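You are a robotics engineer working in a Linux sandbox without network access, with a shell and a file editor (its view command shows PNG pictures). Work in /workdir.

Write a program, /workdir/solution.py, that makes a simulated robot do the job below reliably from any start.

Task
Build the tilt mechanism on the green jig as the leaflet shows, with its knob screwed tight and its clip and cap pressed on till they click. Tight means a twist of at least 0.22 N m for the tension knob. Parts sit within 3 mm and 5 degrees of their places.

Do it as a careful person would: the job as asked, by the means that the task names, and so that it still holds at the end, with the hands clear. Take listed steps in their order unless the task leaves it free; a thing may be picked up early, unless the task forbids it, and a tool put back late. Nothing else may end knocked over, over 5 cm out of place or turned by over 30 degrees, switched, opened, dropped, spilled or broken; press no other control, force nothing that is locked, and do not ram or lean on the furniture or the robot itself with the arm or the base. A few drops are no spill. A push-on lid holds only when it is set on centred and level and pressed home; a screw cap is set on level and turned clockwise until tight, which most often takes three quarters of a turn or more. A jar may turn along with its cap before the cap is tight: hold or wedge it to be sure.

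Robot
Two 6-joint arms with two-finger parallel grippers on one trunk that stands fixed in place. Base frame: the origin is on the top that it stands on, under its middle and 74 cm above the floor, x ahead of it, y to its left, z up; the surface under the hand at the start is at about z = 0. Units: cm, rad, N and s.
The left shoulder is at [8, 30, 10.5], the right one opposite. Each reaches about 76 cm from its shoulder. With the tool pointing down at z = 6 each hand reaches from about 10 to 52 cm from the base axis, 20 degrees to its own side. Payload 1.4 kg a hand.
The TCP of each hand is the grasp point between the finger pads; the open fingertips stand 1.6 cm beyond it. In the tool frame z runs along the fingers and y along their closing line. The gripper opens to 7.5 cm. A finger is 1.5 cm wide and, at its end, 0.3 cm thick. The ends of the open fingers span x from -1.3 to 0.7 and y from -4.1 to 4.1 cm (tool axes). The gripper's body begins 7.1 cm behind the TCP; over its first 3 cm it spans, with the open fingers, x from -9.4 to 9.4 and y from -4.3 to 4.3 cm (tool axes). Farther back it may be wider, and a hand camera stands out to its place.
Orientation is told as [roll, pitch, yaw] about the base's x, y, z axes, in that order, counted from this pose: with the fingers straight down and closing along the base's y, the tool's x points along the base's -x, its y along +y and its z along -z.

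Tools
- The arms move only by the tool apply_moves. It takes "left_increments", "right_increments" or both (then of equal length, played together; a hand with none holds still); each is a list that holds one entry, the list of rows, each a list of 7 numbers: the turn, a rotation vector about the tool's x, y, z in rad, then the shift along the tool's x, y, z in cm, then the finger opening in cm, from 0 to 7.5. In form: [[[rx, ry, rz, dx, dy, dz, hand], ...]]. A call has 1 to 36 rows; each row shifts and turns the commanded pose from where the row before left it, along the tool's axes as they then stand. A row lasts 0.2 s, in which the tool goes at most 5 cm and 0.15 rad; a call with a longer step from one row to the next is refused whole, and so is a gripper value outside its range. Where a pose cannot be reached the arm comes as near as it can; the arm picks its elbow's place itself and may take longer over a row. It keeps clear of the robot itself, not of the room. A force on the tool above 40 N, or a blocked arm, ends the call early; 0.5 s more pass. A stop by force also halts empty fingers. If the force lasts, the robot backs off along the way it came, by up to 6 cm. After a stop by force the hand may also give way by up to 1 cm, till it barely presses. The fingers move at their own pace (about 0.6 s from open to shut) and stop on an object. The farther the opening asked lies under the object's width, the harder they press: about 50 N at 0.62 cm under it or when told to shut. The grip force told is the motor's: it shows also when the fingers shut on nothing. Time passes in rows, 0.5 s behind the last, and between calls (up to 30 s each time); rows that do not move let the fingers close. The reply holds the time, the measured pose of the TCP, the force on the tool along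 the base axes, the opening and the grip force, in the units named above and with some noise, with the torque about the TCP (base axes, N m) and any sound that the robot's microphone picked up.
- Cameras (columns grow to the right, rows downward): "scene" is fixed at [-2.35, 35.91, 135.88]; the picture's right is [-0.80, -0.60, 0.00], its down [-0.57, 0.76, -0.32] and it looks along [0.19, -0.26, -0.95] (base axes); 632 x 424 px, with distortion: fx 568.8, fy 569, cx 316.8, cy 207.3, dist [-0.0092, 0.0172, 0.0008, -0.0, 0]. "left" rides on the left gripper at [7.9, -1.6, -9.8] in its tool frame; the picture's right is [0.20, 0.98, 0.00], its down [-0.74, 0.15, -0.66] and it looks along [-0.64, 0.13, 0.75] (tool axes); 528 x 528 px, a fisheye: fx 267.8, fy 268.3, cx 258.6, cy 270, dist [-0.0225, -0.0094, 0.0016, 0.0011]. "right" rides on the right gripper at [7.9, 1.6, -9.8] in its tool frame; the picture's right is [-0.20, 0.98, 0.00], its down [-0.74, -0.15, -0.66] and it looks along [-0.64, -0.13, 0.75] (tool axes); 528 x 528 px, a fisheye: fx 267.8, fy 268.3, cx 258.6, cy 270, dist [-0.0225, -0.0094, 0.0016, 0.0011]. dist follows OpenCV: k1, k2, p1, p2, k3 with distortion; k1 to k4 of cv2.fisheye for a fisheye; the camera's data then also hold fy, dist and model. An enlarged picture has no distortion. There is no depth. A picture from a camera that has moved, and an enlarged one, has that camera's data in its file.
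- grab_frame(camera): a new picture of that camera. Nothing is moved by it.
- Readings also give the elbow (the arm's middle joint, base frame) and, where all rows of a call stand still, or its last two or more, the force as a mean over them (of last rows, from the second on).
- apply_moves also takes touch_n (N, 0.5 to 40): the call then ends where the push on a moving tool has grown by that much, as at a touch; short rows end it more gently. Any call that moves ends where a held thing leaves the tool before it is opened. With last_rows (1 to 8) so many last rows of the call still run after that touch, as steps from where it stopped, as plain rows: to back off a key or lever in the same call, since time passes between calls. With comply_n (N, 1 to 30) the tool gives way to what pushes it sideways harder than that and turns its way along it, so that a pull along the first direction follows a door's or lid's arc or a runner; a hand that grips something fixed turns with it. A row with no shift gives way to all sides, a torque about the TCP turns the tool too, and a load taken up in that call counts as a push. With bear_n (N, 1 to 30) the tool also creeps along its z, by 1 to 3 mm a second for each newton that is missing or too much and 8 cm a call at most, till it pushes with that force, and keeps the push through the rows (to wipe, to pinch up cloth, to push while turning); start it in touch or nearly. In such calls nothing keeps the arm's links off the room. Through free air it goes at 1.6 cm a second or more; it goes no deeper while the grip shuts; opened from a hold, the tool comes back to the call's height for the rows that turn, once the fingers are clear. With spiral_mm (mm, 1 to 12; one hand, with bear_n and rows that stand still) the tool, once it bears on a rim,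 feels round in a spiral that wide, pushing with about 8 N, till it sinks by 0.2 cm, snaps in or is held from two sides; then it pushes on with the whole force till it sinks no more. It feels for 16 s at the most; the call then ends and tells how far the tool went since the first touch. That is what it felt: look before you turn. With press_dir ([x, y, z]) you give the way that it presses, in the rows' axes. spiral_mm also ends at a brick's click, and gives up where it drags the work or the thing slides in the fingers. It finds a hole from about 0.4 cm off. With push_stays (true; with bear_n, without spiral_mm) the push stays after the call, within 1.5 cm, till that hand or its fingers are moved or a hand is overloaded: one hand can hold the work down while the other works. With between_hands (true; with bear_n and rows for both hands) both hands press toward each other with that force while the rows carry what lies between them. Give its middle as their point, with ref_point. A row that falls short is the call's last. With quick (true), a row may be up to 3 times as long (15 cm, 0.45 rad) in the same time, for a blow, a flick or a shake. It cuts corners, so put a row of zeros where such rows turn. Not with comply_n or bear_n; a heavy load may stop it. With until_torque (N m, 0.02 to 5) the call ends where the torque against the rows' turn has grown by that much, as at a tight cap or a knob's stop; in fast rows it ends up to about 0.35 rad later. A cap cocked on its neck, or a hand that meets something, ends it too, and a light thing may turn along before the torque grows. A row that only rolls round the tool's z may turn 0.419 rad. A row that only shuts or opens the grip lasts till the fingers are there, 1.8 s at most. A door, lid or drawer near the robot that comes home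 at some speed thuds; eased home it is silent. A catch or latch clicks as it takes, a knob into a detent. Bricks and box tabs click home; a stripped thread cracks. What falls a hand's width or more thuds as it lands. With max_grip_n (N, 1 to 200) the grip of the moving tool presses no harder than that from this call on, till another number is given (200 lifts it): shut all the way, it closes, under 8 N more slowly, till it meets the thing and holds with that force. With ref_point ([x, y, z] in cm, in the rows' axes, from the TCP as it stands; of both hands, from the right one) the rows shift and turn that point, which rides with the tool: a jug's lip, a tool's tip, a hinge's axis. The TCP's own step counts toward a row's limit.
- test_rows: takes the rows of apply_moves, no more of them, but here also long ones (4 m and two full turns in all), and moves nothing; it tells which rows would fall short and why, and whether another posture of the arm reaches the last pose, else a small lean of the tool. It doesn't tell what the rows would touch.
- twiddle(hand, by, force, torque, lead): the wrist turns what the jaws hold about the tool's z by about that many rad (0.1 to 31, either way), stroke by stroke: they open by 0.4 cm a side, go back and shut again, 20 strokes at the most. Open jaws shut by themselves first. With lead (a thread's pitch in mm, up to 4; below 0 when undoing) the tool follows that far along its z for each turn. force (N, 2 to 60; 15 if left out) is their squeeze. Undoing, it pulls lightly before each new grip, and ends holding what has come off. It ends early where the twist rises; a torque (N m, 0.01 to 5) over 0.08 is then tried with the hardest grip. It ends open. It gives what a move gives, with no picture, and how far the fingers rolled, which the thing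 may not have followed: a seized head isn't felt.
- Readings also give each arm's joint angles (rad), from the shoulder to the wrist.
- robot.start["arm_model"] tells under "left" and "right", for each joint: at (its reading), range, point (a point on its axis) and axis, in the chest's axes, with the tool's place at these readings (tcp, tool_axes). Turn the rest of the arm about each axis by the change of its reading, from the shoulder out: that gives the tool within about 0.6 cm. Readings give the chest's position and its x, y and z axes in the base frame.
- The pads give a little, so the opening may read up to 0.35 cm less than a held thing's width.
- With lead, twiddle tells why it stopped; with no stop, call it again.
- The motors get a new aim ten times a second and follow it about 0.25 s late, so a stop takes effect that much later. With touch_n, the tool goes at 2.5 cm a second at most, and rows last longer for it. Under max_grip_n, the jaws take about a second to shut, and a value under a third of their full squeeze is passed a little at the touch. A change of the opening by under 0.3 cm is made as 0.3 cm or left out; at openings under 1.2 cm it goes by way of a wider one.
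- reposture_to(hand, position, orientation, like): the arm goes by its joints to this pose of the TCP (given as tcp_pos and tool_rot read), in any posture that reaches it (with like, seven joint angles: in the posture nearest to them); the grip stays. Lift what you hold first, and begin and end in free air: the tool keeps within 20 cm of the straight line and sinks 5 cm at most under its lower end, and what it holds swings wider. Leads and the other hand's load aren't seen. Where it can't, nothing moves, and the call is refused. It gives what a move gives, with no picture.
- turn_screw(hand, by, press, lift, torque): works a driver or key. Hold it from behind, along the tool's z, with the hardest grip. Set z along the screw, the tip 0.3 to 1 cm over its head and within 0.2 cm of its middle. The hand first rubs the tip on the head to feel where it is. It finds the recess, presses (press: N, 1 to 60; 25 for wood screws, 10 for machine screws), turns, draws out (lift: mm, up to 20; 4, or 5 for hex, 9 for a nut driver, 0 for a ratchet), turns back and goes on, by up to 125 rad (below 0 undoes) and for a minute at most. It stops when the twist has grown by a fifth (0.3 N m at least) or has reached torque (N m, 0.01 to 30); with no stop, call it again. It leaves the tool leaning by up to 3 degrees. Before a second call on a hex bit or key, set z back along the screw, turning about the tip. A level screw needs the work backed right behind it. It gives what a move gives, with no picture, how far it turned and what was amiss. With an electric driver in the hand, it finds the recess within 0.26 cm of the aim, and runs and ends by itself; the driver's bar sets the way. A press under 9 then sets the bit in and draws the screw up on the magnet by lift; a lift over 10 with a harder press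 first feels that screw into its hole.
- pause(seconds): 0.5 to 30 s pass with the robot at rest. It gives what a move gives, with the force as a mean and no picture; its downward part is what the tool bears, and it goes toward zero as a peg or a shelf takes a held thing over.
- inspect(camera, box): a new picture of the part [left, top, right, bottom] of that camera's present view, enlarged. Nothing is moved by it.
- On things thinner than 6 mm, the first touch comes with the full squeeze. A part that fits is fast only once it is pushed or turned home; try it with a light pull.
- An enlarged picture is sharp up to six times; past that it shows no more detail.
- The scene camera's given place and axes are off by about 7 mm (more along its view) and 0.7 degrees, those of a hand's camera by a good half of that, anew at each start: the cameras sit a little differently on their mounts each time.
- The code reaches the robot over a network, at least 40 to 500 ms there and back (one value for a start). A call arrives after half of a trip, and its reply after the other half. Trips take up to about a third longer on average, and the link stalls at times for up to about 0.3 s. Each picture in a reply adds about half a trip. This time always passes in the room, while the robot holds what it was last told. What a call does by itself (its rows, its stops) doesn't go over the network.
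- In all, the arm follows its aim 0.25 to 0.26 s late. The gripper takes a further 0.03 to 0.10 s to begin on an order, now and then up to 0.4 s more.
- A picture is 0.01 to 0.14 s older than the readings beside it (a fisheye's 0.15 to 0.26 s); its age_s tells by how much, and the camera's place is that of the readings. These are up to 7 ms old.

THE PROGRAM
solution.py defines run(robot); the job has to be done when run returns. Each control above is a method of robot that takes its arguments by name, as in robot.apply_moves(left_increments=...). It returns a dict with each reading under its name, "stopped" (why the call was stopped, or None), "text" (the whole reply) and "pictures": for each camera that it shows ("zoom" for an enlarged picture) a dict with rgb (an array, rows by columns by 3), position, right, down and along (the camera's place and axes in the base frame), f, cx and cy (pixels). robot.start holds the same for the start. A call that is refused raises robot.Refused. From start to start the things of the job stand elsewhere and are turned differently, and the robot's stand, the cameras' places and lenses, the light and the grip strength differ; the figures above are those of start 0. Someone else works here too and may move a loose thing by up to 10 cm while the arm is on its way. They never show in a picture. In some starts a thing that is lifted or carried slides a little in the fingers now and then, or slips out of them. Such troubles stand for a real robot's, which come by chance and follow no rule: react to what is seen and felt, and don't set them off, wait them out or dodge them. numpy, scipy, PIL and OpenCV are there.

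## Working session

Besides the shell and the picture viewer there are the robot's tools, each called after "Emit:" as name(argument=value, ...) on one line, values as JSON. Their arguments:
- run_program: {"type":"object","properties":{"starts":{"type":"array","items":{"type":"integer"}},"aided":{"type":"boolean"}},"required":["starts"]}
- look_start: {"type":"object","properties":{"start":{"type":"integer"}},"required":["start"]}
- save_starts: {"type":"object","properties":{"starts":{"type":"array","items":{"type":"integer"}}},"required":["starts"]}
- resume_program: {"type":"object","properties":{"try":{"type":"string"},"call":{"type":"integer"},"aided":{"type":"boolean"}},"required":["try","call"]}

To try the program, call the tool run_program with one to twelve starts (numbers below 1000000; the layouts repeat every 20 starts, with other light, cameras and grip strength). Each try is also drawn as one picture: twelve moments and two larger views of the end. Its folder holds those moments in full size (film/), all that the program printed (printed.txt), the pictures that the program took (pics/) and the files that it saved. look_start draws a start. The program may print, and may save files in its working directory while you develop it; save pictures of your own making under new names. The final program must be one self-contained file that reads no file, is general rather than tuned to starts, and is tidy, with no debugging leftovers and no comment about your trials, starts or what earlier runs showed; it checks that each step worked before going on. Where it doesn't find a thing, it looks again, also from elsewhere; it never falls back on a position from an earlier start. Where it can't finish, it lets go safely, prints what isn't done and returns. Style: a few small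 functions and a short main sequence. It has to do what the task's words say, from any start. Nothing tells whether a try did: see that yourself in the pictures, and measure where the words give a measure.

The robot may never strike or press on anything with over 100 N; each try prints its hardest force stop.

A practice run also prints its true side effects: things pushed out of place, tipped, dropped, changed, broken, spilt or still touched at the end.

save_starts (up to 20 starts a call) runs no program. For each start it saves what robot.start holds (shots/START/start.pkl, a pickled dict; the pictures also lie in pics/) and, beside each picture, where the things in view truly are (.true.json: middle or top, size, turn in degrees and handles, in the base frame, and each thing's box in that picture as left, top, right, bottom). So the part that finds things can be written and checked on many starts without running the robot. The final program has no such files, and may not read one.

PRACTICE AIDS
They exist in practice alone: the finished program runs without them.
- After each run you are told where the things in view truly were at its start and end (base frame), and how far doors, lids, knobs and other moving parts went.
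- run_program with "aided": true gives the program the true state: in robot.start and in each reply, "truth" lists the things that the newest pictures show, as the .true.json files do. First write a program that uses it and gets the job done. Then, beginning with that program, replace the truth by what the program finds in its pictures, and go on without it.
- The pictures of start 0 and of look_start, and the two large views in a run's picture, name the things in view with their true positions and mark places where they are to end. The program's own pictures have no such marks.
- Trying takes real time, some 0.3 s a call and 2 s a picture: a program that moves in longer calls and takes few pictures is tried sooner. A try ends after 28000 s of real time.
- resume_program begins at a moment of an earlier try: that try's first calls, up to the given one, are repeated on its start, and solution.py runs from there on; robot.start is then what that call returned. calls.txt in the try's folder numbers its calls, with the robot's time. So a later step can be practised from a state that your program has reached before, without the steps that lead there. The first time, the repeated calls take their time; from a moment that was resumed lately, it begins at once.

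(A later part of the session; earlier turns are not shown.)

```bash
cd /workdir/src; cat h_hand.py
```

```text
# ---------------------------------------------------------------- handling a part

STIFFNESS = 12.0
PADS = np.array([0.2, 0.0, 1.0])
NOSE = {PIN: 8.25 * X}
FIXED = np.r_[[0.02] * 3, [0.5] * 3]
IN_HAND = np.array([0.01, 0.03, 0.02, 0.15, 0.03, 0.1])
SLID = np.array([0.02, 0.15, 0.04, 0.6, 0.05, 0.6])


def sight(cell, arm, part, guess, reach):
    """Fits a part near its guessed pose in new pictures of the hand camera."""
    arm.rest()
    pictures = close_ups(arm, part, guess, reach)
    fit = locate(part.shape, pictures, guess, part.spread(guess, arm.height_error), reach, blockers=cell.shapes(part))
    fit.pose = part.turned_like(fit.pose, guess)
    note("sight", part.name, fit.share, fit.count, gap(guess, fit.pose), fit.pose[2, 3])
    show(pictures[-1], (part.shape, fit.pose))
    return fit


def grip_spread(tool, place, spread):
    """The covariance of a held part's pose, from a spread that is told about the pads, in the tool's axes."""
    link = np.kron(np.eye(2), tool[:3, :3])
    link[3:, :3] = np.cross(tool[:3, :3].T, place[:3, 3] - carry(tool, PADS)).T
    return link @ np.diag(spread ** 2) @ link.T


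class Load:
    """A part in a hand: its pose in the tool's frame, where it is to go, and the jig's pose as that arm sees it."""

    def __init__(self, part, plan, origin):
        self.part, self.arm, self.hold, self.goal, self.seats = part, plan.arm, plan.hold, plan.goal, plan.seats
        held = inv(self.arm.tool) @ origin @ plan.tilt
        self.held = self.taken = shifted(held, -Y * carry(held, plan.hold.point)[1])
        self.jig, self.origin, self.grasp, self.arm.sounds = np.eye(4), origin @ plan.tilt, inv(held), []

    @property
    def pose(self):
        return self.arm.tool @ self.held

    @property
    def clicked(self):
        """Whether the part has snapped in, and hasn't popped out again."""
        return "snap" in "".join(self.arm.sounds).split("pop")[-1]

    def tool_at(self, shift):
        """The tool's pose when the part is this far from its goal."""
        return self.jig @ shifted(self.goal, shift) @ inv(self.held)

    def offset(self):
        return gap(self.jig @ self.goal, self.pose)[3:] @ self.jig[:3, :3]

    def left(self):
        """How far the part still has to go along its way."""
        return -self.offset() @ self.part.way

    def astray(self):
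        return norm(np.cross(self.offset(), self.part.way))

    def check(self):
        if not 0.8 * self.hold.width - 0.1 < self.arm.width < self.hold.width + 0.4:
            raise Trouble(f"the {self.part.name} isn't between the fingers")

    def refit(self, pictures, others):
        """Finds how the part sits in the fingers; only a clearly better fit shows that it has slid."""
        shape, tool = self.part.shape, self.arm.tool
        taken = tool @ self.taken
        fit = refine(shape, pictures, self.pose, grip_spread(tool, taken, IN_HAND), (0.15, 0.1, 0.06, 0.05), others, taken)
        angles = (0.05, 0.12, 0.2, 0.3, 0.42, 0.55, 0.7, 0.85)[:8 if self.part.size > 4 else 3]
        swung = [tool @ pivoted(PADS, angle * way) @ self.held for angle in angles for way in (Y, -Y)]
        slid = locate(shape, pictures, self.pose, grip_spread(tool, self.pose, SLID), 0.9, swung, others)
        has_slid = merit(slid) > 1.2 * merit(fit) + 8
        note("   refit", fit.share, fit.count, gap(self.taken, inv(tool) @ fit.pose), "slid", slid.share, slid.count, gap(self.taken, inv(tool) @ slid.pose), "TAKEN" * bool(has_slid))
        self.held = inv(tool) @ (slid if has_slid else fit).pose
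        if has_slid:
            self.taken = self.held
        if norm(rotvec(self.grasp @ self.held)) > 0.35:
            raise Trouble(f"the {self.part.name} has swung round in the fingers")


def hover(cell, part):
    """Brings a hand over the part; where it has been moved, finds it again and plans anew."""
    for _ in range(6):
        find(cell, [part], lookouts(cell))
        if part not in cell.places:
            raise Trouble(f"the {part.name} is nowhere to be seen")
        expected = cell.places[part]
        plan = plan_carry(cell.arms, part, expected, cell.obstacles(part))
        if plan is None:
            note("NO PLAN", part.name, expected[:3, 3], part.disorder(expected))
            cell.doubt(part)
            continue
        arm = plan.arm
        note("plan", part.name, plan.cost, plan.arm.name, plan.hold.width, heading(cell.places[part] @ plan.grasp @ pose(axes=DOWN)), np.arccos(-plan.grasp[2, 2]), plan.goal[:3, 3], rotvec(plan.tilt), 'goal tilt', np.arccos(np.clip(plan.goal[2, 2], -1, 1)), plan.seats)
        arm.fingers(plan.hold.width + play_at(part, expected))
        cell.travel(arm, withdrawn(arm, plan.tool_on(expected)))
        arm.rest()
        place = search(cell, arm, part, expected)
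        if place is None:
            cell.doubt(part)
            continue
        cell.remember(part, part.turned_like(place, expected))
        note("hover", gap(expected, cell.places[part]))
        moved = norm(gap(expected, cell.places[part]) * [12, 12, 12, 1, 1, 1])
        if moved < 2.5 and part.disorder(place) == part.disorder(expected):
            return plan
    raise Trouble(f"the {part.name} lies where no hand gets at it")


def pick(cell, part, plan):
    """Takes up the part that the hand is over."""
    arm, place = plan.arm, cell.places[part]
    for back, within in ((2.0, 0.3), (0.0, 0.1)):
        arm.settle(backed(plan.tool_on(place), back), within)
        fit = sight(cell, arm, part, place, 0.6)
        if fit.share < 0.25 or norm(gap(place, fit.pose)[3:]) > 1.0:
            raise Trouble(f"the {part.name} is no longer under the hand")
        place = fit.pose
    arm.settle(plan.tool_on(place), 0.2)
    if arm.force[2] > 12:
        arm.move(np.r_[0, 0, 0, (arm.force[2] - 4) / STIFFNESS * Z])
    load = Load(part, plan, place)
    arm.fingers(0, max_grip_n=plan.hold.force)
    arm.rest()
    note("grip", arm.width, arm.reply[arm.name + "_gripper_force"], arm.force, load.held[:3, 3])
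    if arm.width < EMPTY:
        cell.doubt(part)
    load.check()
    cell.load = load
    arm.glide(shifted(arm.tool, lift_off(part, place, cell.obstacles(part))))
    arm.rest()
    load.check()
    del cell.places[part]
    pictures = close_ups(arm, part, load.pose, 0.5)
    load.refit(pictures, cell.shapes())
    show(pictures[-1], (part.shape, load.pose))
    return load


def let_go(cell):
    """Opens the fingers a little and draws them back."""
    load, cell.load = cell.load, None
    load.arm.fingers(load.hold.width + 0.9, max_grip_n=200)
    cell.places[load.part] = load.goal
    load.arm.glide(withdrawn(load.arm, load.arm.tool))


def set_down(cell, place):
    """Puts the held part down at this place off the jig; where it has swung, the table turns it back."""
    load = cell.load
    hanging = -carry(place @ load.grasp @ load.held, load.part.shape.skin)[:, 2].min()
    if hanging > 0.7:
        load.held = inv(load.grasp)
    load.goal, load.jig = place, np.eye(4)
    cell.travel(load.arm, load.tool_at((RAISE + max(0.0, hanging)) * Z))
    load.arm.glide(load.tool_at(0.8 * Z))
    load.arm.settle(load.tool_at(0.1 * Z), 0.2, pace=0.4)
    let_go(cell)
    if place[2, 2] < 0.99 and place[2, 3] < 3:
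        cell.places[load.part] = load.part.laid(place)


def observe(cell, load, point):
    """Finds the jig and the held part in new pictures."""
    arm, part = load.arm, load.part
    arm.rest()
    load.check()
    pictures = [arm.look(), arm.look(point, 4.0)]
    others = [(shape, load.jig @ place) for shape, place in cell.shapes(JIG)]
    seen = refine(JIG.shape, pictures, load.jig, FIXED, (0.4, 0.25, 0.15, 0.1, 0.06, 0.05), others + [(part.shape, load.pose)])
    load.jig = seen.pose
    note("   jig", seen.share, seen.count, gap(np.eye(4), load.jig))
    load.refit(pictures if part.size > 4 else pictures[::-1], [(shape, load.jig @ place) for shape, place in cell.shapes()])
    load.pictures = pictures


def align(cell, load, shift):
    """Brings the held part near its goal plus shift, by sight."""
    for _ in range(4):
        observe(cell, load, carry(load.jig @ shifted(load.goal, shift), NOSE.get(load.part, 0 * X)))
        miss = gap(load.arm.tool, load.tool_at(shift))
        note("align", "miss", miss, judge(load.part, load.pose, load.jig))
        if norm(miss * [8, 8, 8, 1, 1, 1]) < 0.3:
            break
        load.arm.settle(load.tool_at(shift), 0.15, pace=0.7)
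    show(load.pictures[1], (JIG.shape, load.jig), (load.part.shape, load.pose)); show(load.pictures[0], (JIG.shape, load.jig), (load.part.shape, load.pose)); del load.pictures


def rub(arm, way, angle, reach):
    """Moves the hand to and fro across the way that it pushes."""
    across = rot(way * angle) @ circle(way, 1)[0]
    arm.play([shifted(arm.aim, reach * np.sin(row * np.pi / 4) * across) for row in range(1, 9)])


def slide_in(load, aside, until):
    """Steers the part to its mouth and feeds it on till it is that far from its seat, with a few rubs where it catches."""
    arm, way = load.arm, load.part.way
    ahead, lag = arm.error(shifted(arm.tool, way))[3:], 0.4 + 0.45 * norm(way[:2])
    hanging, rubs = min(0.0, gap(arm.reading, arm.aim)[3:] @ ahead), 0
    for _ in range(70):
        load.check()
        left, behind = load.left(), gap(arm.reading, arm.aim)[3:] @ ahead - hanging
        note("   push", left, "lag", behind, "off", gap(load.jig @ load.goal, load.pose), arm.force, arm.width)
        patience = 1 if left < until + 0.3 else 2 if left > load.part.mouth - 0.4 else 6
        if left < until + 0.1 or (behind > lag and rubs >= patience) or load.astray() > 1.3:
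            break
        if behind > lag:
            rub(arm, ahead / norm(ahead), 1.57 * rubs + 0.5 * (rubs // 2), 0.3 + 0.04 * rubs)
            rubs += 1
        elif left > load.part.mouth + 0.1:
            arm.move(np.r_[0, 0, 0, 0.2 * ahead] + 0.6 * arm.error(load.tool_at(aside - left * way)), 0.3)
        else:
            arm.move(np.r_[0, 0, 0, ahead * min(0.5, lag + 0.15 - behind)], 0.3)
    return left < until + 0.5


def press(load, most, far):
    """Pushes the part's way till it clicks, the tool has gone that far, trails its command by most or slides aside."""
    arm, way = load.arm, load.part.way
    start, ahead = arm.tool, arm.error(shifted(arm.tool, way))[3:]
    for _ in range(30):
        behind, gone = gap(arm.reading, arm.aim)[3:] @ ahead, gap(start, arm.tool)[3:]
        note("   press", gone @ way, far, "lag", behind, "off", gap(start, arm.tool), arm.force, arm.width)
        aside = gone - way * (gone @ way)
        if behind > most or gone @ way > far or norm(aside) > 0.9 or load.clicked:
            break
        if not arm.move(arm.error(shifted(arm.tool, 0.3 * way - 0.6 * aside * (norm(aside) > 0.25))), 0.3):
            break
```

```bash
cd /workdir/src; cat g_cell.py
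```

```text
# ---------------------------------------------------------------- the work cell

SURE = 0.75
EMPTY = 0.3
LEAST_SHARE = {JIG: 0.4, STOP: 0.55, LEVER: 0.45, HOUSING: 0.45, PIN: 0.45, CLIP: 0.25, CUP: 0.55, SPRING: 0.45, DISC: 0.6,
               KNOB: 0.38, CAP: 0.4}
SEARCH_ORDER = [CLIP, SPRING, CAP, PIN, HOUSING, KNOB, LEVER, CUP, DISC, STOP]


class SceneCamera:
    name, height_error = "scene", 0.15

    def __init__(self, robot):
        self.robot, self.pose = robot, camera_pose(robot.start["pictures"]["scene"])

    def look(self, point=None, radius=0.0):
        return shoot(self.robot, self.name, self.pose, point, radius)


class Cell:
    """The arms, the scene camera, the part in hand, and where everything else is believed to be."""

    def __init__(self, robot):
        self.arms, self.scene = [Arm(robot, "left"), Arm(robot, "right")], SceneCamera(robot)
        self.base, self.places, self.fixtures = np.eye(4), {}, {ROBOT: np.eye(4)}
        self.fallen, self.hunches, self.decoys, self.built = set(), [], [], {}
        self.before = self.load = None

    def take_origin(self, jig):
        """From now on, tells all poses in the jig's frame."""
        self.base = inv(flat(jig[:3, 3] * (1, 1, 0), heading(jig)))
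        self.places, self.fixtures = {JIG: np.eye(4)}, {ROBOT: self.base}
        self.scene.pose = self.base @ self.scene.pose
        for arm in self.arms:
            arm.base = self.base

    def remember(self, thing, place):
        self.places[thing] = place
        if thing is PIN and not PIN.disorder(place):
            self.fixtures[REST] = place

    def doubt(self, thing):
        """Forgets where the thing was believed to be, and is wary of finding it just there again."""
        self.decoys.append(self.places.pop(thing))

    def shapes(self, but=None):
        return [(thing.shape, place) for thing, place in self.places.items() if thing is not but]

    def obstacles(self, but=None):
        """The table and all that is known to be on it, as one shape."""
        world = Shape()
        world.solids.append(np.array([[0, 0, 1.0, 0]]))
        for shape, place in self.shapes(but) + list(self.fixtures.items()):
            world.add(shape, place)
        return world

    def travel(self, arm, goal):
        """Moves the other arm out of the way and this one to the goal."""
        for other in self.arms:
            if other is not arm:
                self.park(other)
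        self.swing(arm, goal)

    def swing(self, arm, goal):
        load = [(self.load.part.shape, self.load.held)] if self.load and self.load.arm is arm else []
        for _ in range(2):
            free = arm.swing(route(arm, goal, load, self.obstacles()))
            if load and arm.width < EMPTY:
                raise Trouble(f"the {self.load.part.name} has slipped out of the fingers")
            if free:
                return
        arm.taboos.append(goal)
        raise Trouble(f"the {arm.name} arm is held up on its way")

    def park(self, arm):
        goal = arm.base @ hand_pose((8, 52 * arm.side, 17), 1.45 * arm.side, 0.2)
        if norm(gap(arm.tool, goal)[3:]) > 6:
            self.swing(arm, goal)


def view_of(cell, arm, point):
    """A tool pose from which the hand camera looks down on this point, or None."""
    out = point - carry(arm.base, arm.chain.points[0])
    for height, lean in itertools.product((30, 26, 22), (0.2, 0.35, 0.05, 0.5, -0.1, 0.65)):
        axes = hand_pose(Z, np.arctan2(out[1], out[0]), lean)[:3, :3]
        ray = axes @ (-0.25, 0, 0.97)
        tool = pose(point + ray * height / ray[2] - axes @ arm.given_mount[:3, 3], axes)
        room = min(clearance([tool], hand_shapes(arm, 7.5), cell.obstacles())[0], tool[2, 3] - 10)
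        if room > 4 and arm.reach(tool)[1] > 0.08 and arm.can_take([tool]):
            return tool
    return None


def lookouts(cell):
    """Yields cameras that overlook the table: the scene camera, then the hands' cameras from place to place."""
    for arm in cell.arms:
        cell.park(arm)
    arm.rest()
    yield cell.scene
    for arm in cell.arms:
        for x, y in ((22, 48), (46, 42), (28, 26), (48, 20), (38, 2), (18, 8)):
            tool = view_of(cell, arm, carry(cell.base, (x, y * arm.side, 0)))
            if tool is not None:
                arm.fingers(7.5)
                cell.travel(arm, tool)
                arm.rest()
                yield arm


def take_stock(cell, part):
    """Keeps a picture of everything but this part, so that it stands out if it falls."""
    cell.before = picture = next(lookouts(cell)).look()
    for hull in part.shape.hulls if part in cell.places else ():
        paint(picture.tone, [picture.pixels(carry(cell.places[part], hull))[:, ::-1]])


def search(cell, camera, thing, near=None):
    """Looks closely near a pose and at the likely places in the camera's view; the thing's pose, or None.

    A find that is weak, or that has misled before, is only noted as a hunch.
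    """
    fallen = thing in cell.fallen
    known = masks = cell.shapes(thing) + [item for item in cell.fixtures.items() if item[0] is not REST]

    def fit_near(guess):
        if fallen and (thing.disorder(guess) or not thing.lying):
            fit = examine_fallen(camera, thing, guess, known, cell.obstacles(thing), guess is near)
        else:
            fit = examine(camera, thing, guess, known)
        return fit if fit.count > 15 else Fit(guess)

    best, least = Fit(None) if near is None else fit_near(near), LEAST_SHARE[thing]
    if best.share > (least if fallen else SURE):
        return best.pose
    picture = camera.look()
    if fallen and camera is cell.scene:
        blank_out(picture, cell.before, cell.base)
        masks, least = [], 0.8 * least
        dump_scene(picture)
    rest = thing.tipped(thing.falls.rests[0]) if fallen else pose(thing.lying * Z)
    for score, guess in guesses(thing, rest, picture, cell.base, masks):
        if near is not None and norm(carry(guess, thing.middle) - carry(near, thing.middle)) > 14:
            continue
        note("guess", thing.name, float(score), guess[:3, 3])
        fit = fit_near(guess)
        if score * fit.share > 0.4 * least and all(norm(gap(decoy, fit.pose)[3:]) > 0.4 for decoy in cell.decoys):
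            best = max(best, fit, key=lambda one: one.share)
        elif fit.share > least:
            cell.hunches.append((score * fit.share, thing, fit.pose))
        if best.share > (least if fallen else SURE):
            break
    expected = near is not None and norm(gap(near, best.pose)[3:]) < 1.5
    return best.pose if best.share > least * (0.75 if expected else 1) else None


def spot(cell, things, camera):
    """Searches this camera's view for the things that have no place yet; tells whether all have one now."""
    for thing in things:
        place = None if thing in cell.places else search(cell, camera, thing)
        if place is not None:
            cell.remember(thing, place)
    return all(thing in cell.places for thing in things)


def find(cell, things, cameras):
    """Searches with one camera after another until all these things have a place; the best hunches are the last resort."""
    cell.hunches = []
    if not all(thing in cell.places for thing in things) and not any(spot(cell, things, camera) for camera in cameras):
        for _, thing, place in sorted(cell.hunches, key=lambda hunch: -hunch[0]):
            if thing not in cell.places:
                note("HUNCH", thing.name, place[:3, 3])
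                cell.remember(thing, place)


def survey(cell):
    """Finds the jig, what stands behind it and the parts, as far as the scene camera shows them."""
    find(cell, [JIG], (cell.scene for _ in lookouts(cell)))
    if JIG not in cell.places:
        raise Trouble("the green jig is nowhere to be seen")
    cell.take_origin(cell.places[JIG])
    judge.base = cell.base
    fit = locate(JIG.shape, [cell.scene.look(np.zeros(3), 18)], np.eye(4), [0.012] * 3 + [1.5] * 3, 2.0)
    note("scene jig", fit.share, gap(np.eye(4), fit.pose))
    if fit.share > LEAST_SHARE[JIG]:
        cell.scene.pose = inv(fit.pose) @ cell.scene.pose
    picture = cell.scene.look()
    fit = locate(LEAFLET, [picture], pose(24 * X), [0.01, 0.01, 0.1, 15, 15, 0.5], 16,
                 yawed(pose(24 * X), (-0.12, -0.08, -0.04, 0.04, 0.08, 0.12)))
    note("leaflet", fit.share, fit.pose[:3, 3])
    if fit.share > 0.35:
        cell.fixtures[LEAFLET] = fit.pose
    cell.fixtures[cartons(picture, cell.base, cell.shapes() + list(cell.fixtures.items()))] = cell.base
    spot(cell, SEARCH_ORDER, cell.scene)


def study_fingers(arm):
    """Finds how the hand camera sits, from pictures of the fingers."""
    for opening in (2.0, 4.0, 6.0):
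        arm.fingers(opening)
        arm.rest()
        pictures = [Picture(picture.data, arm.given_mount) for picture in (arm.look(arm.tool[:3, 3], 4.5), arm.look())]
        fit = locate(hand_shape(round(arm.width, 2), arm.side), pictures, np.eye(4), [0.007] * 3 + [0.8] * 3, 1.6)
        note("fingers", arm.name, fit.share, gap(np.eye(4), fit.pose), arm.width)
        arm.finger_fit = max(fit, arm.finger_fit or fit, key=lambda one: one.share)
    arm.calibrate()


def viewpoints(cell, arm, count):
    """Tool poses from which the jig is seen, as unlike each other as the arm allows."""
    bearing = np.arctan2(*-carry(arm.base, arm.chain.points[0])[1::-1])
    tools = []
    for yaw, lean, roll, height in itertools.product((0, -0.5, 0.5, -1.0, 1.0), (0.35, 0.1, 0.55), (0, -0.3, 0.3), (24, 28)):
        axes = hand_pose(Z, bearing + yaw, lean)[:3, :3] @ rot(X * roll)
        ray = axes @ (-0.36, 0, 0.93)
        tools.append(pose(ray * height / ray[2] - axes @ arm.given_mount[:3, 3], axes))
    tools = np.array(tools)
    joints, slack = arm.reach(tools)
    good = (slack > 0.08) & (tools[:, 2, 3] > 13) & (clearance(tools, hand_shapes(arm, 7.5), cell.obstacles()) > 4.5)
    if not good.any():
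        raise Trouble(f"the {arm.name} hand can't get over the jig")
    tools, joints, chosen = tools[good], joints[good], [0]
    while len(chosen) < count:
        chosen.append(np.argmax(norm(joints[:, None] - joints[chosen], axis=2).min(axis=1)))
    return tools[chosen]


def study_jig(cell, arm):
    """Calibrates the arm on several views of the jig."""
    arm.fingers(7.5)
    for tool in viewpoints(cell, arm, 12):
        cell.travel(arm, tool)
        arm.rest()
        picture = arm.look()
        reach = 6.0 if len(arm.views) < 3 else 3.0
        fit = locate(JIG.shape, [picture], np.eye(4), [0.1] * 3 + [3.0] * 3, reach, yawed(np.eye(4), (-0.07, 0.07)))
        note("view", arm.name, fit.share, gap(np.eye(4), fit.pose))
        if fit.share > 0.6:
            arm.views.append((arm.joints, inv(fit.pose) @ picture.pose))
            arm.calibrate()
        if len(arm.views) == 7:
            break
    if len(arm.views) < 4:
        raise Trouble(f"the {arm.name} camera doesn't see the jig")
```

```bash
cd /workdir/src; cat d_arm.py f_plan.py
```

```text
# ---------------------------------------------------------------- arms

FLAW_SPREAD = np.r_[[0.04] * 6, 1e-4, [7e-4] * 3, [2e-3] * 2, [0.007] * 3, [0.6] * 3, 0.002, 0.002, 0.02, 1.5, 1.5, 0.1]
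VIEW_SPREAD = np.r_[[0.004] * 3, [0.1] * 3]


class Chain:
    """An arm's nominal kinematics in the base frame, for many postures at once."""

    def __init__(self, model, chest):
        used = np.any(model["axis"], axis=1)
        self.rest, self.limits = np.array(model["at"])[used], np.array(model["range"])[used]
        self.points = carry(chest, np.array(model["point"])[used])
        self.axes = np.array(model["axis"])[used] @ chest[:3, :3].T
        self.axes /= norm(self.axes, axis=1, keepdims=True)
        self.tool = chest @ pose(model["tcp"], squared(model["tool_axes"]))
        self.twists = np.zeros((6, 4, 4))
        for twist, point, axis in zip(self.twists, self.points, self.axes):
            twist[:3, :3], twist[:3, 3] = np.cross(np.eye(3), axis), np.cross(point, axis)

    def links(self, joints):
        """The points on the joints' axes, these axes, and the tool's pose."""
        angles = (joints - self.rest)[..., None, None]
        turns = np.eye(4) + np.sin(angles) * self.twists + (1 - np.cos(angles)) * (self.twists @ self.twists)
        for joint in range(1, 6):
            turns[..., joint, :, :] = turns[..., joint - 1, :, :] @ turns[..., joint, :, :]
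        points = (turns[..., :3, :3] @ self.points[..., None])[..., 0] + turns[..., :3, 3]
        return points, (turns[..., :3, :3] @ self.axes[..., None])[..., 0], turns[..., 5, :, :] @ self.tool

    def forward(self, joints):
        """The tool's pose, and for each joint how it turns and shifts the tool."""
        points, axes, tool = self.links(joints)
        return tool, np.concatenate([axes, np.cross(axes, tool[..., None, :3, 3] - points)], axis=-1)

    def solve(self, goals, joints, forward=None):
        """Joint angles for these poses, and how far they stay inside their limits (-1 if there are none)."""
        weights = np.r_[[20.0] * 3, [1.0] * 3]
        for _ in range(25):
            tool, rates = (forward or self.forward)(joints)
            miss, rates = gap(tool, goals) * weights, rates * weights
            if np.abs(miss).max() < 1e-3:
                break
            step = np.linalg.solve(rates @ np.swapaxes(rates, -1, -2) + np.eye(6), rates @ miss[..., None])[..., 0]
            joints = joints + step / np.maximum(1, np.abs(step).max(axis=-1, keepdims=True) / 0.4)
        slack = np.minimum(joints - self.limits[:, 0], self.limits[:, 1] - joints).min(axis=-1)
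        return joints, np.where(norm(miss, axis=-1) < 0.02, slack, -1.0)

    def seeds(self, goals):
        """Rough joint angles for these poses of the base frame."""
        wrist = carry(inv(self.tool), self.points[5])
        out = goals[..., :3, :3] @ wrist + goals[..., :3, 3] - self.points[0]
        bearing = np.arctan2(out[..., 1], out[..., 0])
        yaw = np.arctan2(-goals[..., 0, 1], goals[..., 1, 1])
        joints = np.broadcast_to(self.rest, bearing.shape + (6,)).copy()
        joints[..., 0] = bearing * self.axes[0, 2]
        joints[..., 5] = wrap(yaw - bearing) * self.axes[5, 2]
        return joints


class Arm:
    """One arm with its hand camera. What it sees of the jig and of its own fingers corrects its poses."""

    height_error = 0.4

    def __init__(self, robot, name):
        start = robot.start
        self.robot, self.name, self.side = robot, name, 1 if name == "left" else -1
        self.chain = Chain(start["arm_model"][name], pose(start["chest position"], squared(start["chest axes"])))
        self.base, self.flaws, self.views, self.finger_fit = np.eye(4), np.zeros(24), [], None
        self.joints, self.grip, self.sounds, self.taboos = self.chain.rest, 7.5, [], []
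        self.read(start)
        self.aim = self.reading
        self.given_mount = inv(self.reading) @ camera_pose(start["pictures"][name])

    def read(self, reply):
        axes = Rotation.from_euler("xyz", reply[self.name + "_tool_rot"]).as_matrix() @ DOWN
        self.reading = pose(reply[self.name + "_tcp_pos"], axes)
        self.joints = self.chain.solve(self.reading, np.delete(reply[self.name + "_joint angles"], 2))[0]
        self.width, self.force = reply[self.name + "_grip_width"], np.array(reply[self.name + "_ft_force"])
        self.torque = np.array(reply[self.name + "_wrist_torque"])
        self.sounds += [line for line in reply["text"].splitlines() if line.startswith("heard")]
        self.reply = reply

    def forward(self, joints, flaws=None):
        """The tool's true pose: the joints have offsets and sag, and the jig is not quite where it seemed."""
        flaws = self.flaws if flaws is None else flaws
        sag = self.chain.forward(joints)[1][..., 5] * flaws[6:12]
        tool, rates = self.chain.forward(joints + flaws[:6] + sag)
        return nudged(self.base, flaws[18:]) @ tool, rates

    def mount(self, flaws=None):
        flaws = self.flaws if flaws is None else flaws
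        return inv(nudged(np.eye(4), flaws[12:18])) @ self.given_mount

    @property
    def tool(self):
        return self.forward(self.joints)[0]

    def solve(self, goals, joints=None):
        return self.chain.solve(goals, self.chain.seeds(inv(self.base) @ goals) if joints is None else joints, self.forward)

    def reach(self, goals, joints=None):
        """Like solve, with less slack near a straight elbow, near the robot's body and near poses that have failed."""
        joints, slack = self.solve(goals, joints)
        points, _, tools = self.chain.links(joints)
        shoulder, elbow, wrist = (points[..., joint, :] for joint in (1, 2, 4))
        upper = np.concatenate([np.linspace(shoulder - 6 * Z, shoulder, 3), np.linspace(shoulder, elbow, 8)])
        upper = ((upper - tools[..., :3, 3])[..., None, :] @ tools[..., :3, :3])[..., 0, :]
        room = np.min([hand_shape(6.0, self.side).distance(upper).min(axis=0) - 2.5,
                       camera_shape(self.side).distance(upper).min(axis=0) - 2.5,
                       norm(np.linspace(elbow, wrist, 8)[..., :2], axis=-1).min(axis=0) - 9], axis=0)
        novelty = [norm(gap(taboo, goals) * [12, 12, 12, 1, 1, 1], axis=-1) / 50 for taboo in self.taboos]
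        return joints, np.min([slack, joints[..., 2] - 0.33, room / 20, *novelty], axis=0)

    def calibrate(self):
        """Fits the flaws to all views of the jig and to the view of the fingers."""
        def misses(scaled):
            flaws, result = scaled * FLAW_SPREAD, [scaled]
            if self.views:
                joints, cameras = (np.array(column) for column in zip(*self.views))
                result.append((gap(self.forward(joints, flaws)[0], cameras @ inv(self.mount(flaws))) / VIEW_SPREAD).ravel())
            if self.finger_fit:
                weights = np.linalg.cholesky(inv(self.finger_fit.covariance + np.diag(VIEW_SPREAD / 10) ** 2)).T
                result.append(weights @ gap(nudged(np.eye(4), flaws[12:18]), self.finger_fit.pose))
            return np.concatenate(result)
        self.flaws = least_squares(misses, self.flaws / FLAW_SPREAD, loss="soft_l1", f_scale=3.0, max_nfev=20).x * FLAW_SPREAD

    def look(self, point=None, radius=0.0):
        tool = self.tool
        hand = (hand_shape(round(self.width, 1), self.side), tool)
        return shoot(self.robot, self.name, tool @ self.mount(), point, radius, [hand])

    def rest(self, seconds=0.5):
        self.read(self.robot.pause(seconds=seconds))

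    def row_to(self, aim):
        """The row that takes the commanded pose to aim, rounded as the robot takes it."""
        step = inv(self.aim) @ aim
        turn, shift = rotvec(step).round(3), step[:3, 3].round(2)
        self.aim = self.aim @ pose(shift, rot(turn))
        return [*turn.tolist(), *shift.tolist(), self.grip], self.aim

    def can_take(self, tools):
        """Asks the robot whether the arm can go through these poses; if not, it keeps away from them from now on."""
        aim, postures = self.aim, self.solve(np.array(tools))[0]
        postures = np.vstack([np.linspace(self.joints, postures[0], 16)[1:-1], postures])
        rows = [self.row_to(tool)[0] for tool in self.chain.forward(postures)[0]]
        self.aim = aim
        if "body" in self.robot.test_rows(**{self.name + "_increments": [rows]})["text"]:
            self.taboos += tools
            note("TABOO", self.name, tools[0][:3, 3])
            return False
        return True

    def play(self, aims, **options):
        """Leads the commanded pose through these nominal poses; tells whether it got through unstopped."""
        rows = []
        for aim in aims:
            start, step = self.aim, gap(self.aim, aim)
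            count = int(max(norm(step[:3]) / 0.145, norm(step[3:]) / 4.5)) + 1
            rows += [self.row_to(nudged(start, step * (row + 1) / count)) for row in range(count)]
        for first in range(0, len(rows), 36):
            steps, aims = zip(*rows[first:first + 36])
            self.read(self.robot.apply_moves(**{self.name + "_increments": [list(steps)]}, **options))
            if self.reply["stopped"] or np.abs(gap(aims[-1], self.reading) * [20, 20, 20, 1, 1, 1]).max() > 3.0:
                self.aim = self.reading
                return False
        return True

    def swing(self, postures, pace=3.0):
        """Goes through these postures, straight in the joints."""
        aims, here = [], self.chain.solve(self.aim, self.joints)[0]
        for posture in postures:
            probe = self.chain.forward(np.linspace(here, posture, 13))[0]
            steps = gap(probe[:-1], probe[1:])
            count = 12 * max(norm(steps[:, :3], axis=1).max() / 0.11, norm(steps[:, 3:], axis=1).max() / pace)
            aims += list(self.chain.forward(np.linspace(here, posture, int(count) + 2)[1:])[0])
            here = posture
        return self.play(aims)

    def trace(self, tools, **options):
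        """Leads the tool through these true poses, one to a row."""
        return self.play(self.chain.forward(self.solve(tools, np.tile(self.joints, (len(tools), 1)))[0])[0], **options)

    def error(self, goal):
        """The step from the pose that is read now to the one that would be read at the goal."""
        return gap(self.reading, self.chain.forward(self.solve(goal, self.joints)[0])[0])

    def move(self, step, pace=1.5, **options):
        count = int(max(norm(step[3:]) / pace, norm(step[:3]) / 0.08)) + 1
        return self.play([nudged(self.aim, step * row / count) for row in range(1, count + 1)], **options)

    def glide(self, goal, pace=1.5, **options):
        """Goes straight to the goal, leaving behind whatever the arm pressed with."""
        return self.move(self.error(goal) + gap(self.aim, self.reading), pace, **options)

    def settle(self, goal, within=0.1, weights=np.ones(3), pace=1.5):
        """Glides to the goal and makes up for the joints' friction, in half steps since they stick and slip."""
        free = norm(self.error(goal)[3:]) < 0.4 or self.glide(goal, pace)
        for _ in range(7):
            error = self.error(goal)
            if not free or norm(error * np.r_[4, 4, 4, weights]) < within:
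                break
            free = self.move(0.55 * error)
        return free

    def fingers(self, opening, **options):
        self.grip = float(np.clip(opening, 0, 7.5))
        return self.play([self.aim], **options)


# ---------------------------------------------------------------- planning

RAISE = 2.5
HOPELESS = 40


def backed(tools, by=6.5):
    """These tool poses drawn back along the fingers."""
    return tools @ pose(-by * Z)


def hand_shapes(arm, width):
    return [(hand_shape(round(min(width, 7.5), 1), arm.side), np.eye(4)), (camera_shape(arm.side), np.eye(4))]


def clearance(tools, movers, obstacles):
    """For each tool pose, the least distance of the shapes that ride with the tool from the obstacles' edges."""
    result = np.empty(len(tools))
    for index, tool in enumerate(tools):
        near = carry(inv(tool), obstacles.skin[norm(obstacles.skin - tool[:3, 3], axis=1) < 22])
        result[index] = min(shape.distance(carry(inv(place), near)).min(initial=9.0) for shape, place in movers)
    return result


def intrusion(tools, movers, obstacles):
    """For each tool pose, how far the hand's corners dig into the obstacles or the table; its body keeps a margin."""
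    corners = np.vstack([hull for shape, _ in movers for hull in shape.hulls])
    placed = corners @ np.swapaxes(tools[:, :3, :3], 1, 2) + tools[:, None, :3, 3]
    return np.maximum(0, np.where(corners[:, 2] < -2, 0.6, 0) - obstacles.distance(placed)).max(axis=1, initial=0)


def strain(arm, tools, lift, width, obstacles):
    """How awkward these tool poses are, also shifted by lift and drawn back; infinite where they can't be taken."""
    movers, cost = hand_shapes(arm, width), np.full(len(tools), np.inf)
    lean = np.arccos(np.clip(-tools[:, 2, 2], -1, 1))
    good = np.flatnonzero(lean < 1.2)
    good = good[intrusion(tools[good], movers, obstacles) < 0.3]
    if len(good):
        joints, slack = arm.reach(tools[good])
        good, joints, slack = good[slack > 0.05], joints[slack > 0.05], slack[slack > 0.05]
    if len(good):
        tools, lean = tools[good], lean[good]
        stations = np.array([tools, shifted(tools, lift), backed(tools, 3.0), backed(tools)])
        slacks = arm.reach(stations[1:], np.array([joints] * 3))[1]
        slack = np.minimum(slack, slacks[:2].min(axis=0))
        room = np.min([clearance(poses, movers, obstacles) for poses in stations], axis=0)
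        cost[good] = (np.where(slack > 0.05, 10 * np.maximum(0, 0.2 - np.clip(slacks[2], -0.1, slack)), np.inf)
                      + 0.15 * joints[:, 5] ** 2 + lean / 2 + 4 * np.maximum(0, lean - 0.5)
                      + 1.5 * np.maximum(0, 1.0 - room) + 40 * np.maximum(0, 0.1 - room)
                      + 40 * intrusion(tools, movers, obstacles))
    return cost


def withdrawn(arm, tool):
    """The tool's pose drawn back along the fingers, less far where the arm's reach ends."""
    tools = np.array([backed(tool, by) for by in (6.5, 5.0, 4.0, 3.0)])
    return tools[np.argmax(np.r_[arm.reach(tools[:-1])[1] > 0.04, True])]


class Plan:
    """Which arm takes a part and how, where it brings it, and how the part tips as the fingers close."""

    def __init__(self, cost=np.inf, arm=None, hold=None, grasp=None, goal=None):
        self.cost, self.arm, self.hold, self.grasp, self.goal = cost, arm, hold, grasp, goal
        self.tilt, self.seats = np.eye(4), False

    def tool_on(self, place):
        return place @ self.tilt @ self.grasp


def lift_off(part, place, obstacles):
    """The step that gets the part out of its seat, or up and clear of what it lies among."""
    if part.has_entered(place):
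        return (part.misfit(place)[1] - part.mouth - 1.3) * part.way
    lifts = np.outer(np.arange(RAISE, 13), Z)
    room = clearance([shifted(place, lift) for lift in lifts], [(part.shape, np.eye(4))], obstacles)
    return lifts[np.argmax(room > 0.4) if part.disorder(place) == 2 else 0]


def play_at(part, place):
    """By how much the fingers open wider than the part."""
    return 1.4 if part.disorder(place) == 2 else 2.0


def survey_grasps(ways, place, lift, play, obstacles):
    """For each arm and hold, the strain of each grasp on a part at this place; ways tells which grasps to try."""
    tables = {}
    for (arm, hold), wanted in ways.items():
        wanted = np.broadcast_to(wanted, hold.grasps.shape[:2])
        tables[arm, hold] = np.full(wanted.shape, np.inf)
        tables[arm, hold][wanted] = strain(arm, place @ hold.grasps[wanted], lift, hold.width + play, obstacles) + hold.cost / 2
    return tables


def best_plan(part, taking, leaving, goal):
    """The easiest grasp that serves both for taking the part and for leaving it at goal."""
    best = Plan()
    for (arm, hold), costs in taking.items():
        for turn in range(part.symmetry):
            total = costs + np.roll(leaving[arm, hold], -turn * ROUND // part.symmetry, axis=0)
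            index = np.unravel_index(np.argmin(total), total.shape)
            if total[index] < best.cost:
                best = Plan(total[index], arm, hold, hold.grasps[index], goal @ flat(yaw=2 * np.pi * turn / part.symmetry))
    return best


def free_spots(part, angle, obstacles):
    """Poses on the table before and beside the jig, tipped by this angle, where the part has room around it."""
    yaws = np.arange(8) * np.pi / 4 if angle else np.arange(-2, 3) * np.pi / 4 + heading(part.seat) if part.symmetry == 1 else [0]
    tipped = part.tipped(angle)
    tipped = shifted(tipped, carry(tipped, part.middle) * (-1, -1, 0)) if angle else tipped
    spots = np.array([flat((x, y, 0), yaw) @ tipped for x in np.arange(-22, 3, 4) for y in np.arange(-24, 25, 4) for yaw in yaws])
    room = clearance(spots, [(part.shape, np.eye(4))], obstacles)
    return spots[np.argsort(-np.minimum(room, 5) + norm(spots[:, :3, 3] + 12 * X, axis=1) / 50)[:min(32, (room > 2).sum())]]


def release_angles(part, start):
    """How the part may be tipped when it is put down on the way: it stands up from a small tilt by itself."""
    if part.disorder(start) == 0:
        return () if part.lying else (0,)
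    if part.lying or len(part.falls.rests) == 1:
        return part.falls.rests
    return (0, 0.4, SIDE, 1.7) if part.symmetry > 2 else (0, 0.4, -0.4, SIDE, -SIDE)


def plan_from(arms, part, start, obstacles):
    """The easiest way to bring the part from start to its seat, or else to a spot from which that is easier."""
    holds = part.holds + (part.falls.holds if part.disorder(start) else [])
    ways = {(arm, hold): hold.allowed for arm in arms for hold in holds}
    taking = survey_grasps(ways, start, lift_off(part, start, obstacles), play_at(part, start), obstacles)
    seating = survey_grasps(ways, part.seat, part.before(1.3), 0.8, obstacles)
    seating = {(arm, hold): costs + 25 * hold.cost ** 2 for (arm, hold), costs in seating.items()}
    best = best_plan(part, taking, seating, part.seat)
    best.cost, best.seats = best.cost + 7 * part.disorder(start) * (not part.has_entered(start)), True
    least = min(costs.min() for costs in taking.values())
    usable = {(arm, hold): hold.allowed & (costs < HOPELESS).any(axis=0) for (arm, hold), costs in taking.items()}
    for angle in release_angles(part, start) if best.cost > 4.0 else ():
        for spot in free_spots(part, angle, obstacles):
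            rest = part.laid(spot)
            detour = 1.5 + 7 * part.disorder(rest)
            if best.cost < max(4.5, least + detour + 2.5 + part.disorder(start)) or least > HOPELESS:
                break
            plan = best_plan(part, taking, survey_grasps(usable, spot, RAISE * Z, 1.0, obstacles), spot)
            if plan.cost + detour < best.cost:
                onward = survey_grasps(ways, rest, RAISE * Z, 2.0, obstacles)
                plan.cost += detour + min(best_plan(part, onward, seating, part.seat).cost, righting(part, rest, onward))
                best = min(best, plan, key=lambda one: one.cost)
    return best


def righting(part, rest, taking):
    """The strain of taking a part that lies on its side so that it can be stood up."""
    if part.lying or not part.disorder(rest):
        return np.inf
    return 5 + min(costs[:, np.abs(hold.leans) < 1.1].min() for (_, hold), costs in taking.items())


def plan_carry(arms, part, start, obstacles):
    """A plan, or None. At the end of the reach the hand may come in aslant, so that the lever rolls into its grip."""
    tilts = [np.eye(4), part.flip] if part.falls.reversible and start[2, 2] < 0.5 else [np.eye(4)]
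    if part is LEVER:
        tilts += [shifted(pivoted(part.holds[0].point, roll * X), 1.3 * abs(roll) * Z) for roll in (0.15, -0.15, 0.3, -0.3)]
    for _ in range(8):
        best = Plan()
        for tilt in tilts:
            plan = plan_from(arms, part, start @ tilt, obstacles)
            plan.tilt = tilt
            best = min(best, plan, key=lambda one: one.cost)
            if best.cost < 7 or (part is LEVER and best.cost < HOPELESS):
                break
        if best.cost > HOPELESS:
            break
        ends = ((best.tool_on(start), lift_off(part, start, obstacles)),
                (best.goal @ best.grasp, part.before(1.3) if best.seats else RAISE * Z))
        if all(best.arm.can_take([withdrawn(best.arm, tool), tool, shifted(tool, lift)]) for tool, lift in ends):
            return best
    return None


def route(arm, goal, load, obstacles):
    """Postures that lead to the goal over all obstacles, rising no more than that takes."""
    end, slack = arm.solve(goal)
    if slack < 0:
        arm.taboos.append(goal)
        raise Trouble(f"the {arm.name} arm can't reach its goal")
    movers = hand_shapes(arm, arm.width) + load
    best = (-np.inf, [end])
    for first, second in sorted(itertools.product(np.arange(5) * 0.11, repeat=2), key=sum):
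        postures = [np.maximum(joints - rise * np.eye(6)[1], arm.chain.limits[:, 0] + 0.05)
                    for joints, rise in ((arm.joints, first), (end, second))] + [end]
        tools = arm.forward(np.vstack([np.linspace(a, b, 2 + int(np.abs(b - a).max() / 0.06))
                                       for a, b in zip([arm.joints] + postures, postures)]))[0]
        height = np.min([(tools @ place @ np.c_[shape.skin, np.ones(len(shape.skin))].T)[:, 2].min(axis=1)
                         for shape, place in movers], axis=0)
        room = np.minimum(clearance(tools, movers, obstacles), height - 2.0)
        away = [norm(gap(ending, tools) * [8, 8, 8, 1, 1, 1], axis=1) for ending in tools[[0, -1]]]
        needed = np.minimum(2.0, np.minimum(room[0] + 0.25 * away[0], room[-1] + 0.25 * away[1]) - 0.3)
        best = max(best, ((room - needed).min(), postures), key=lambda option: option[0])
        if best[0] > 0:
            break
    return best[1]
```

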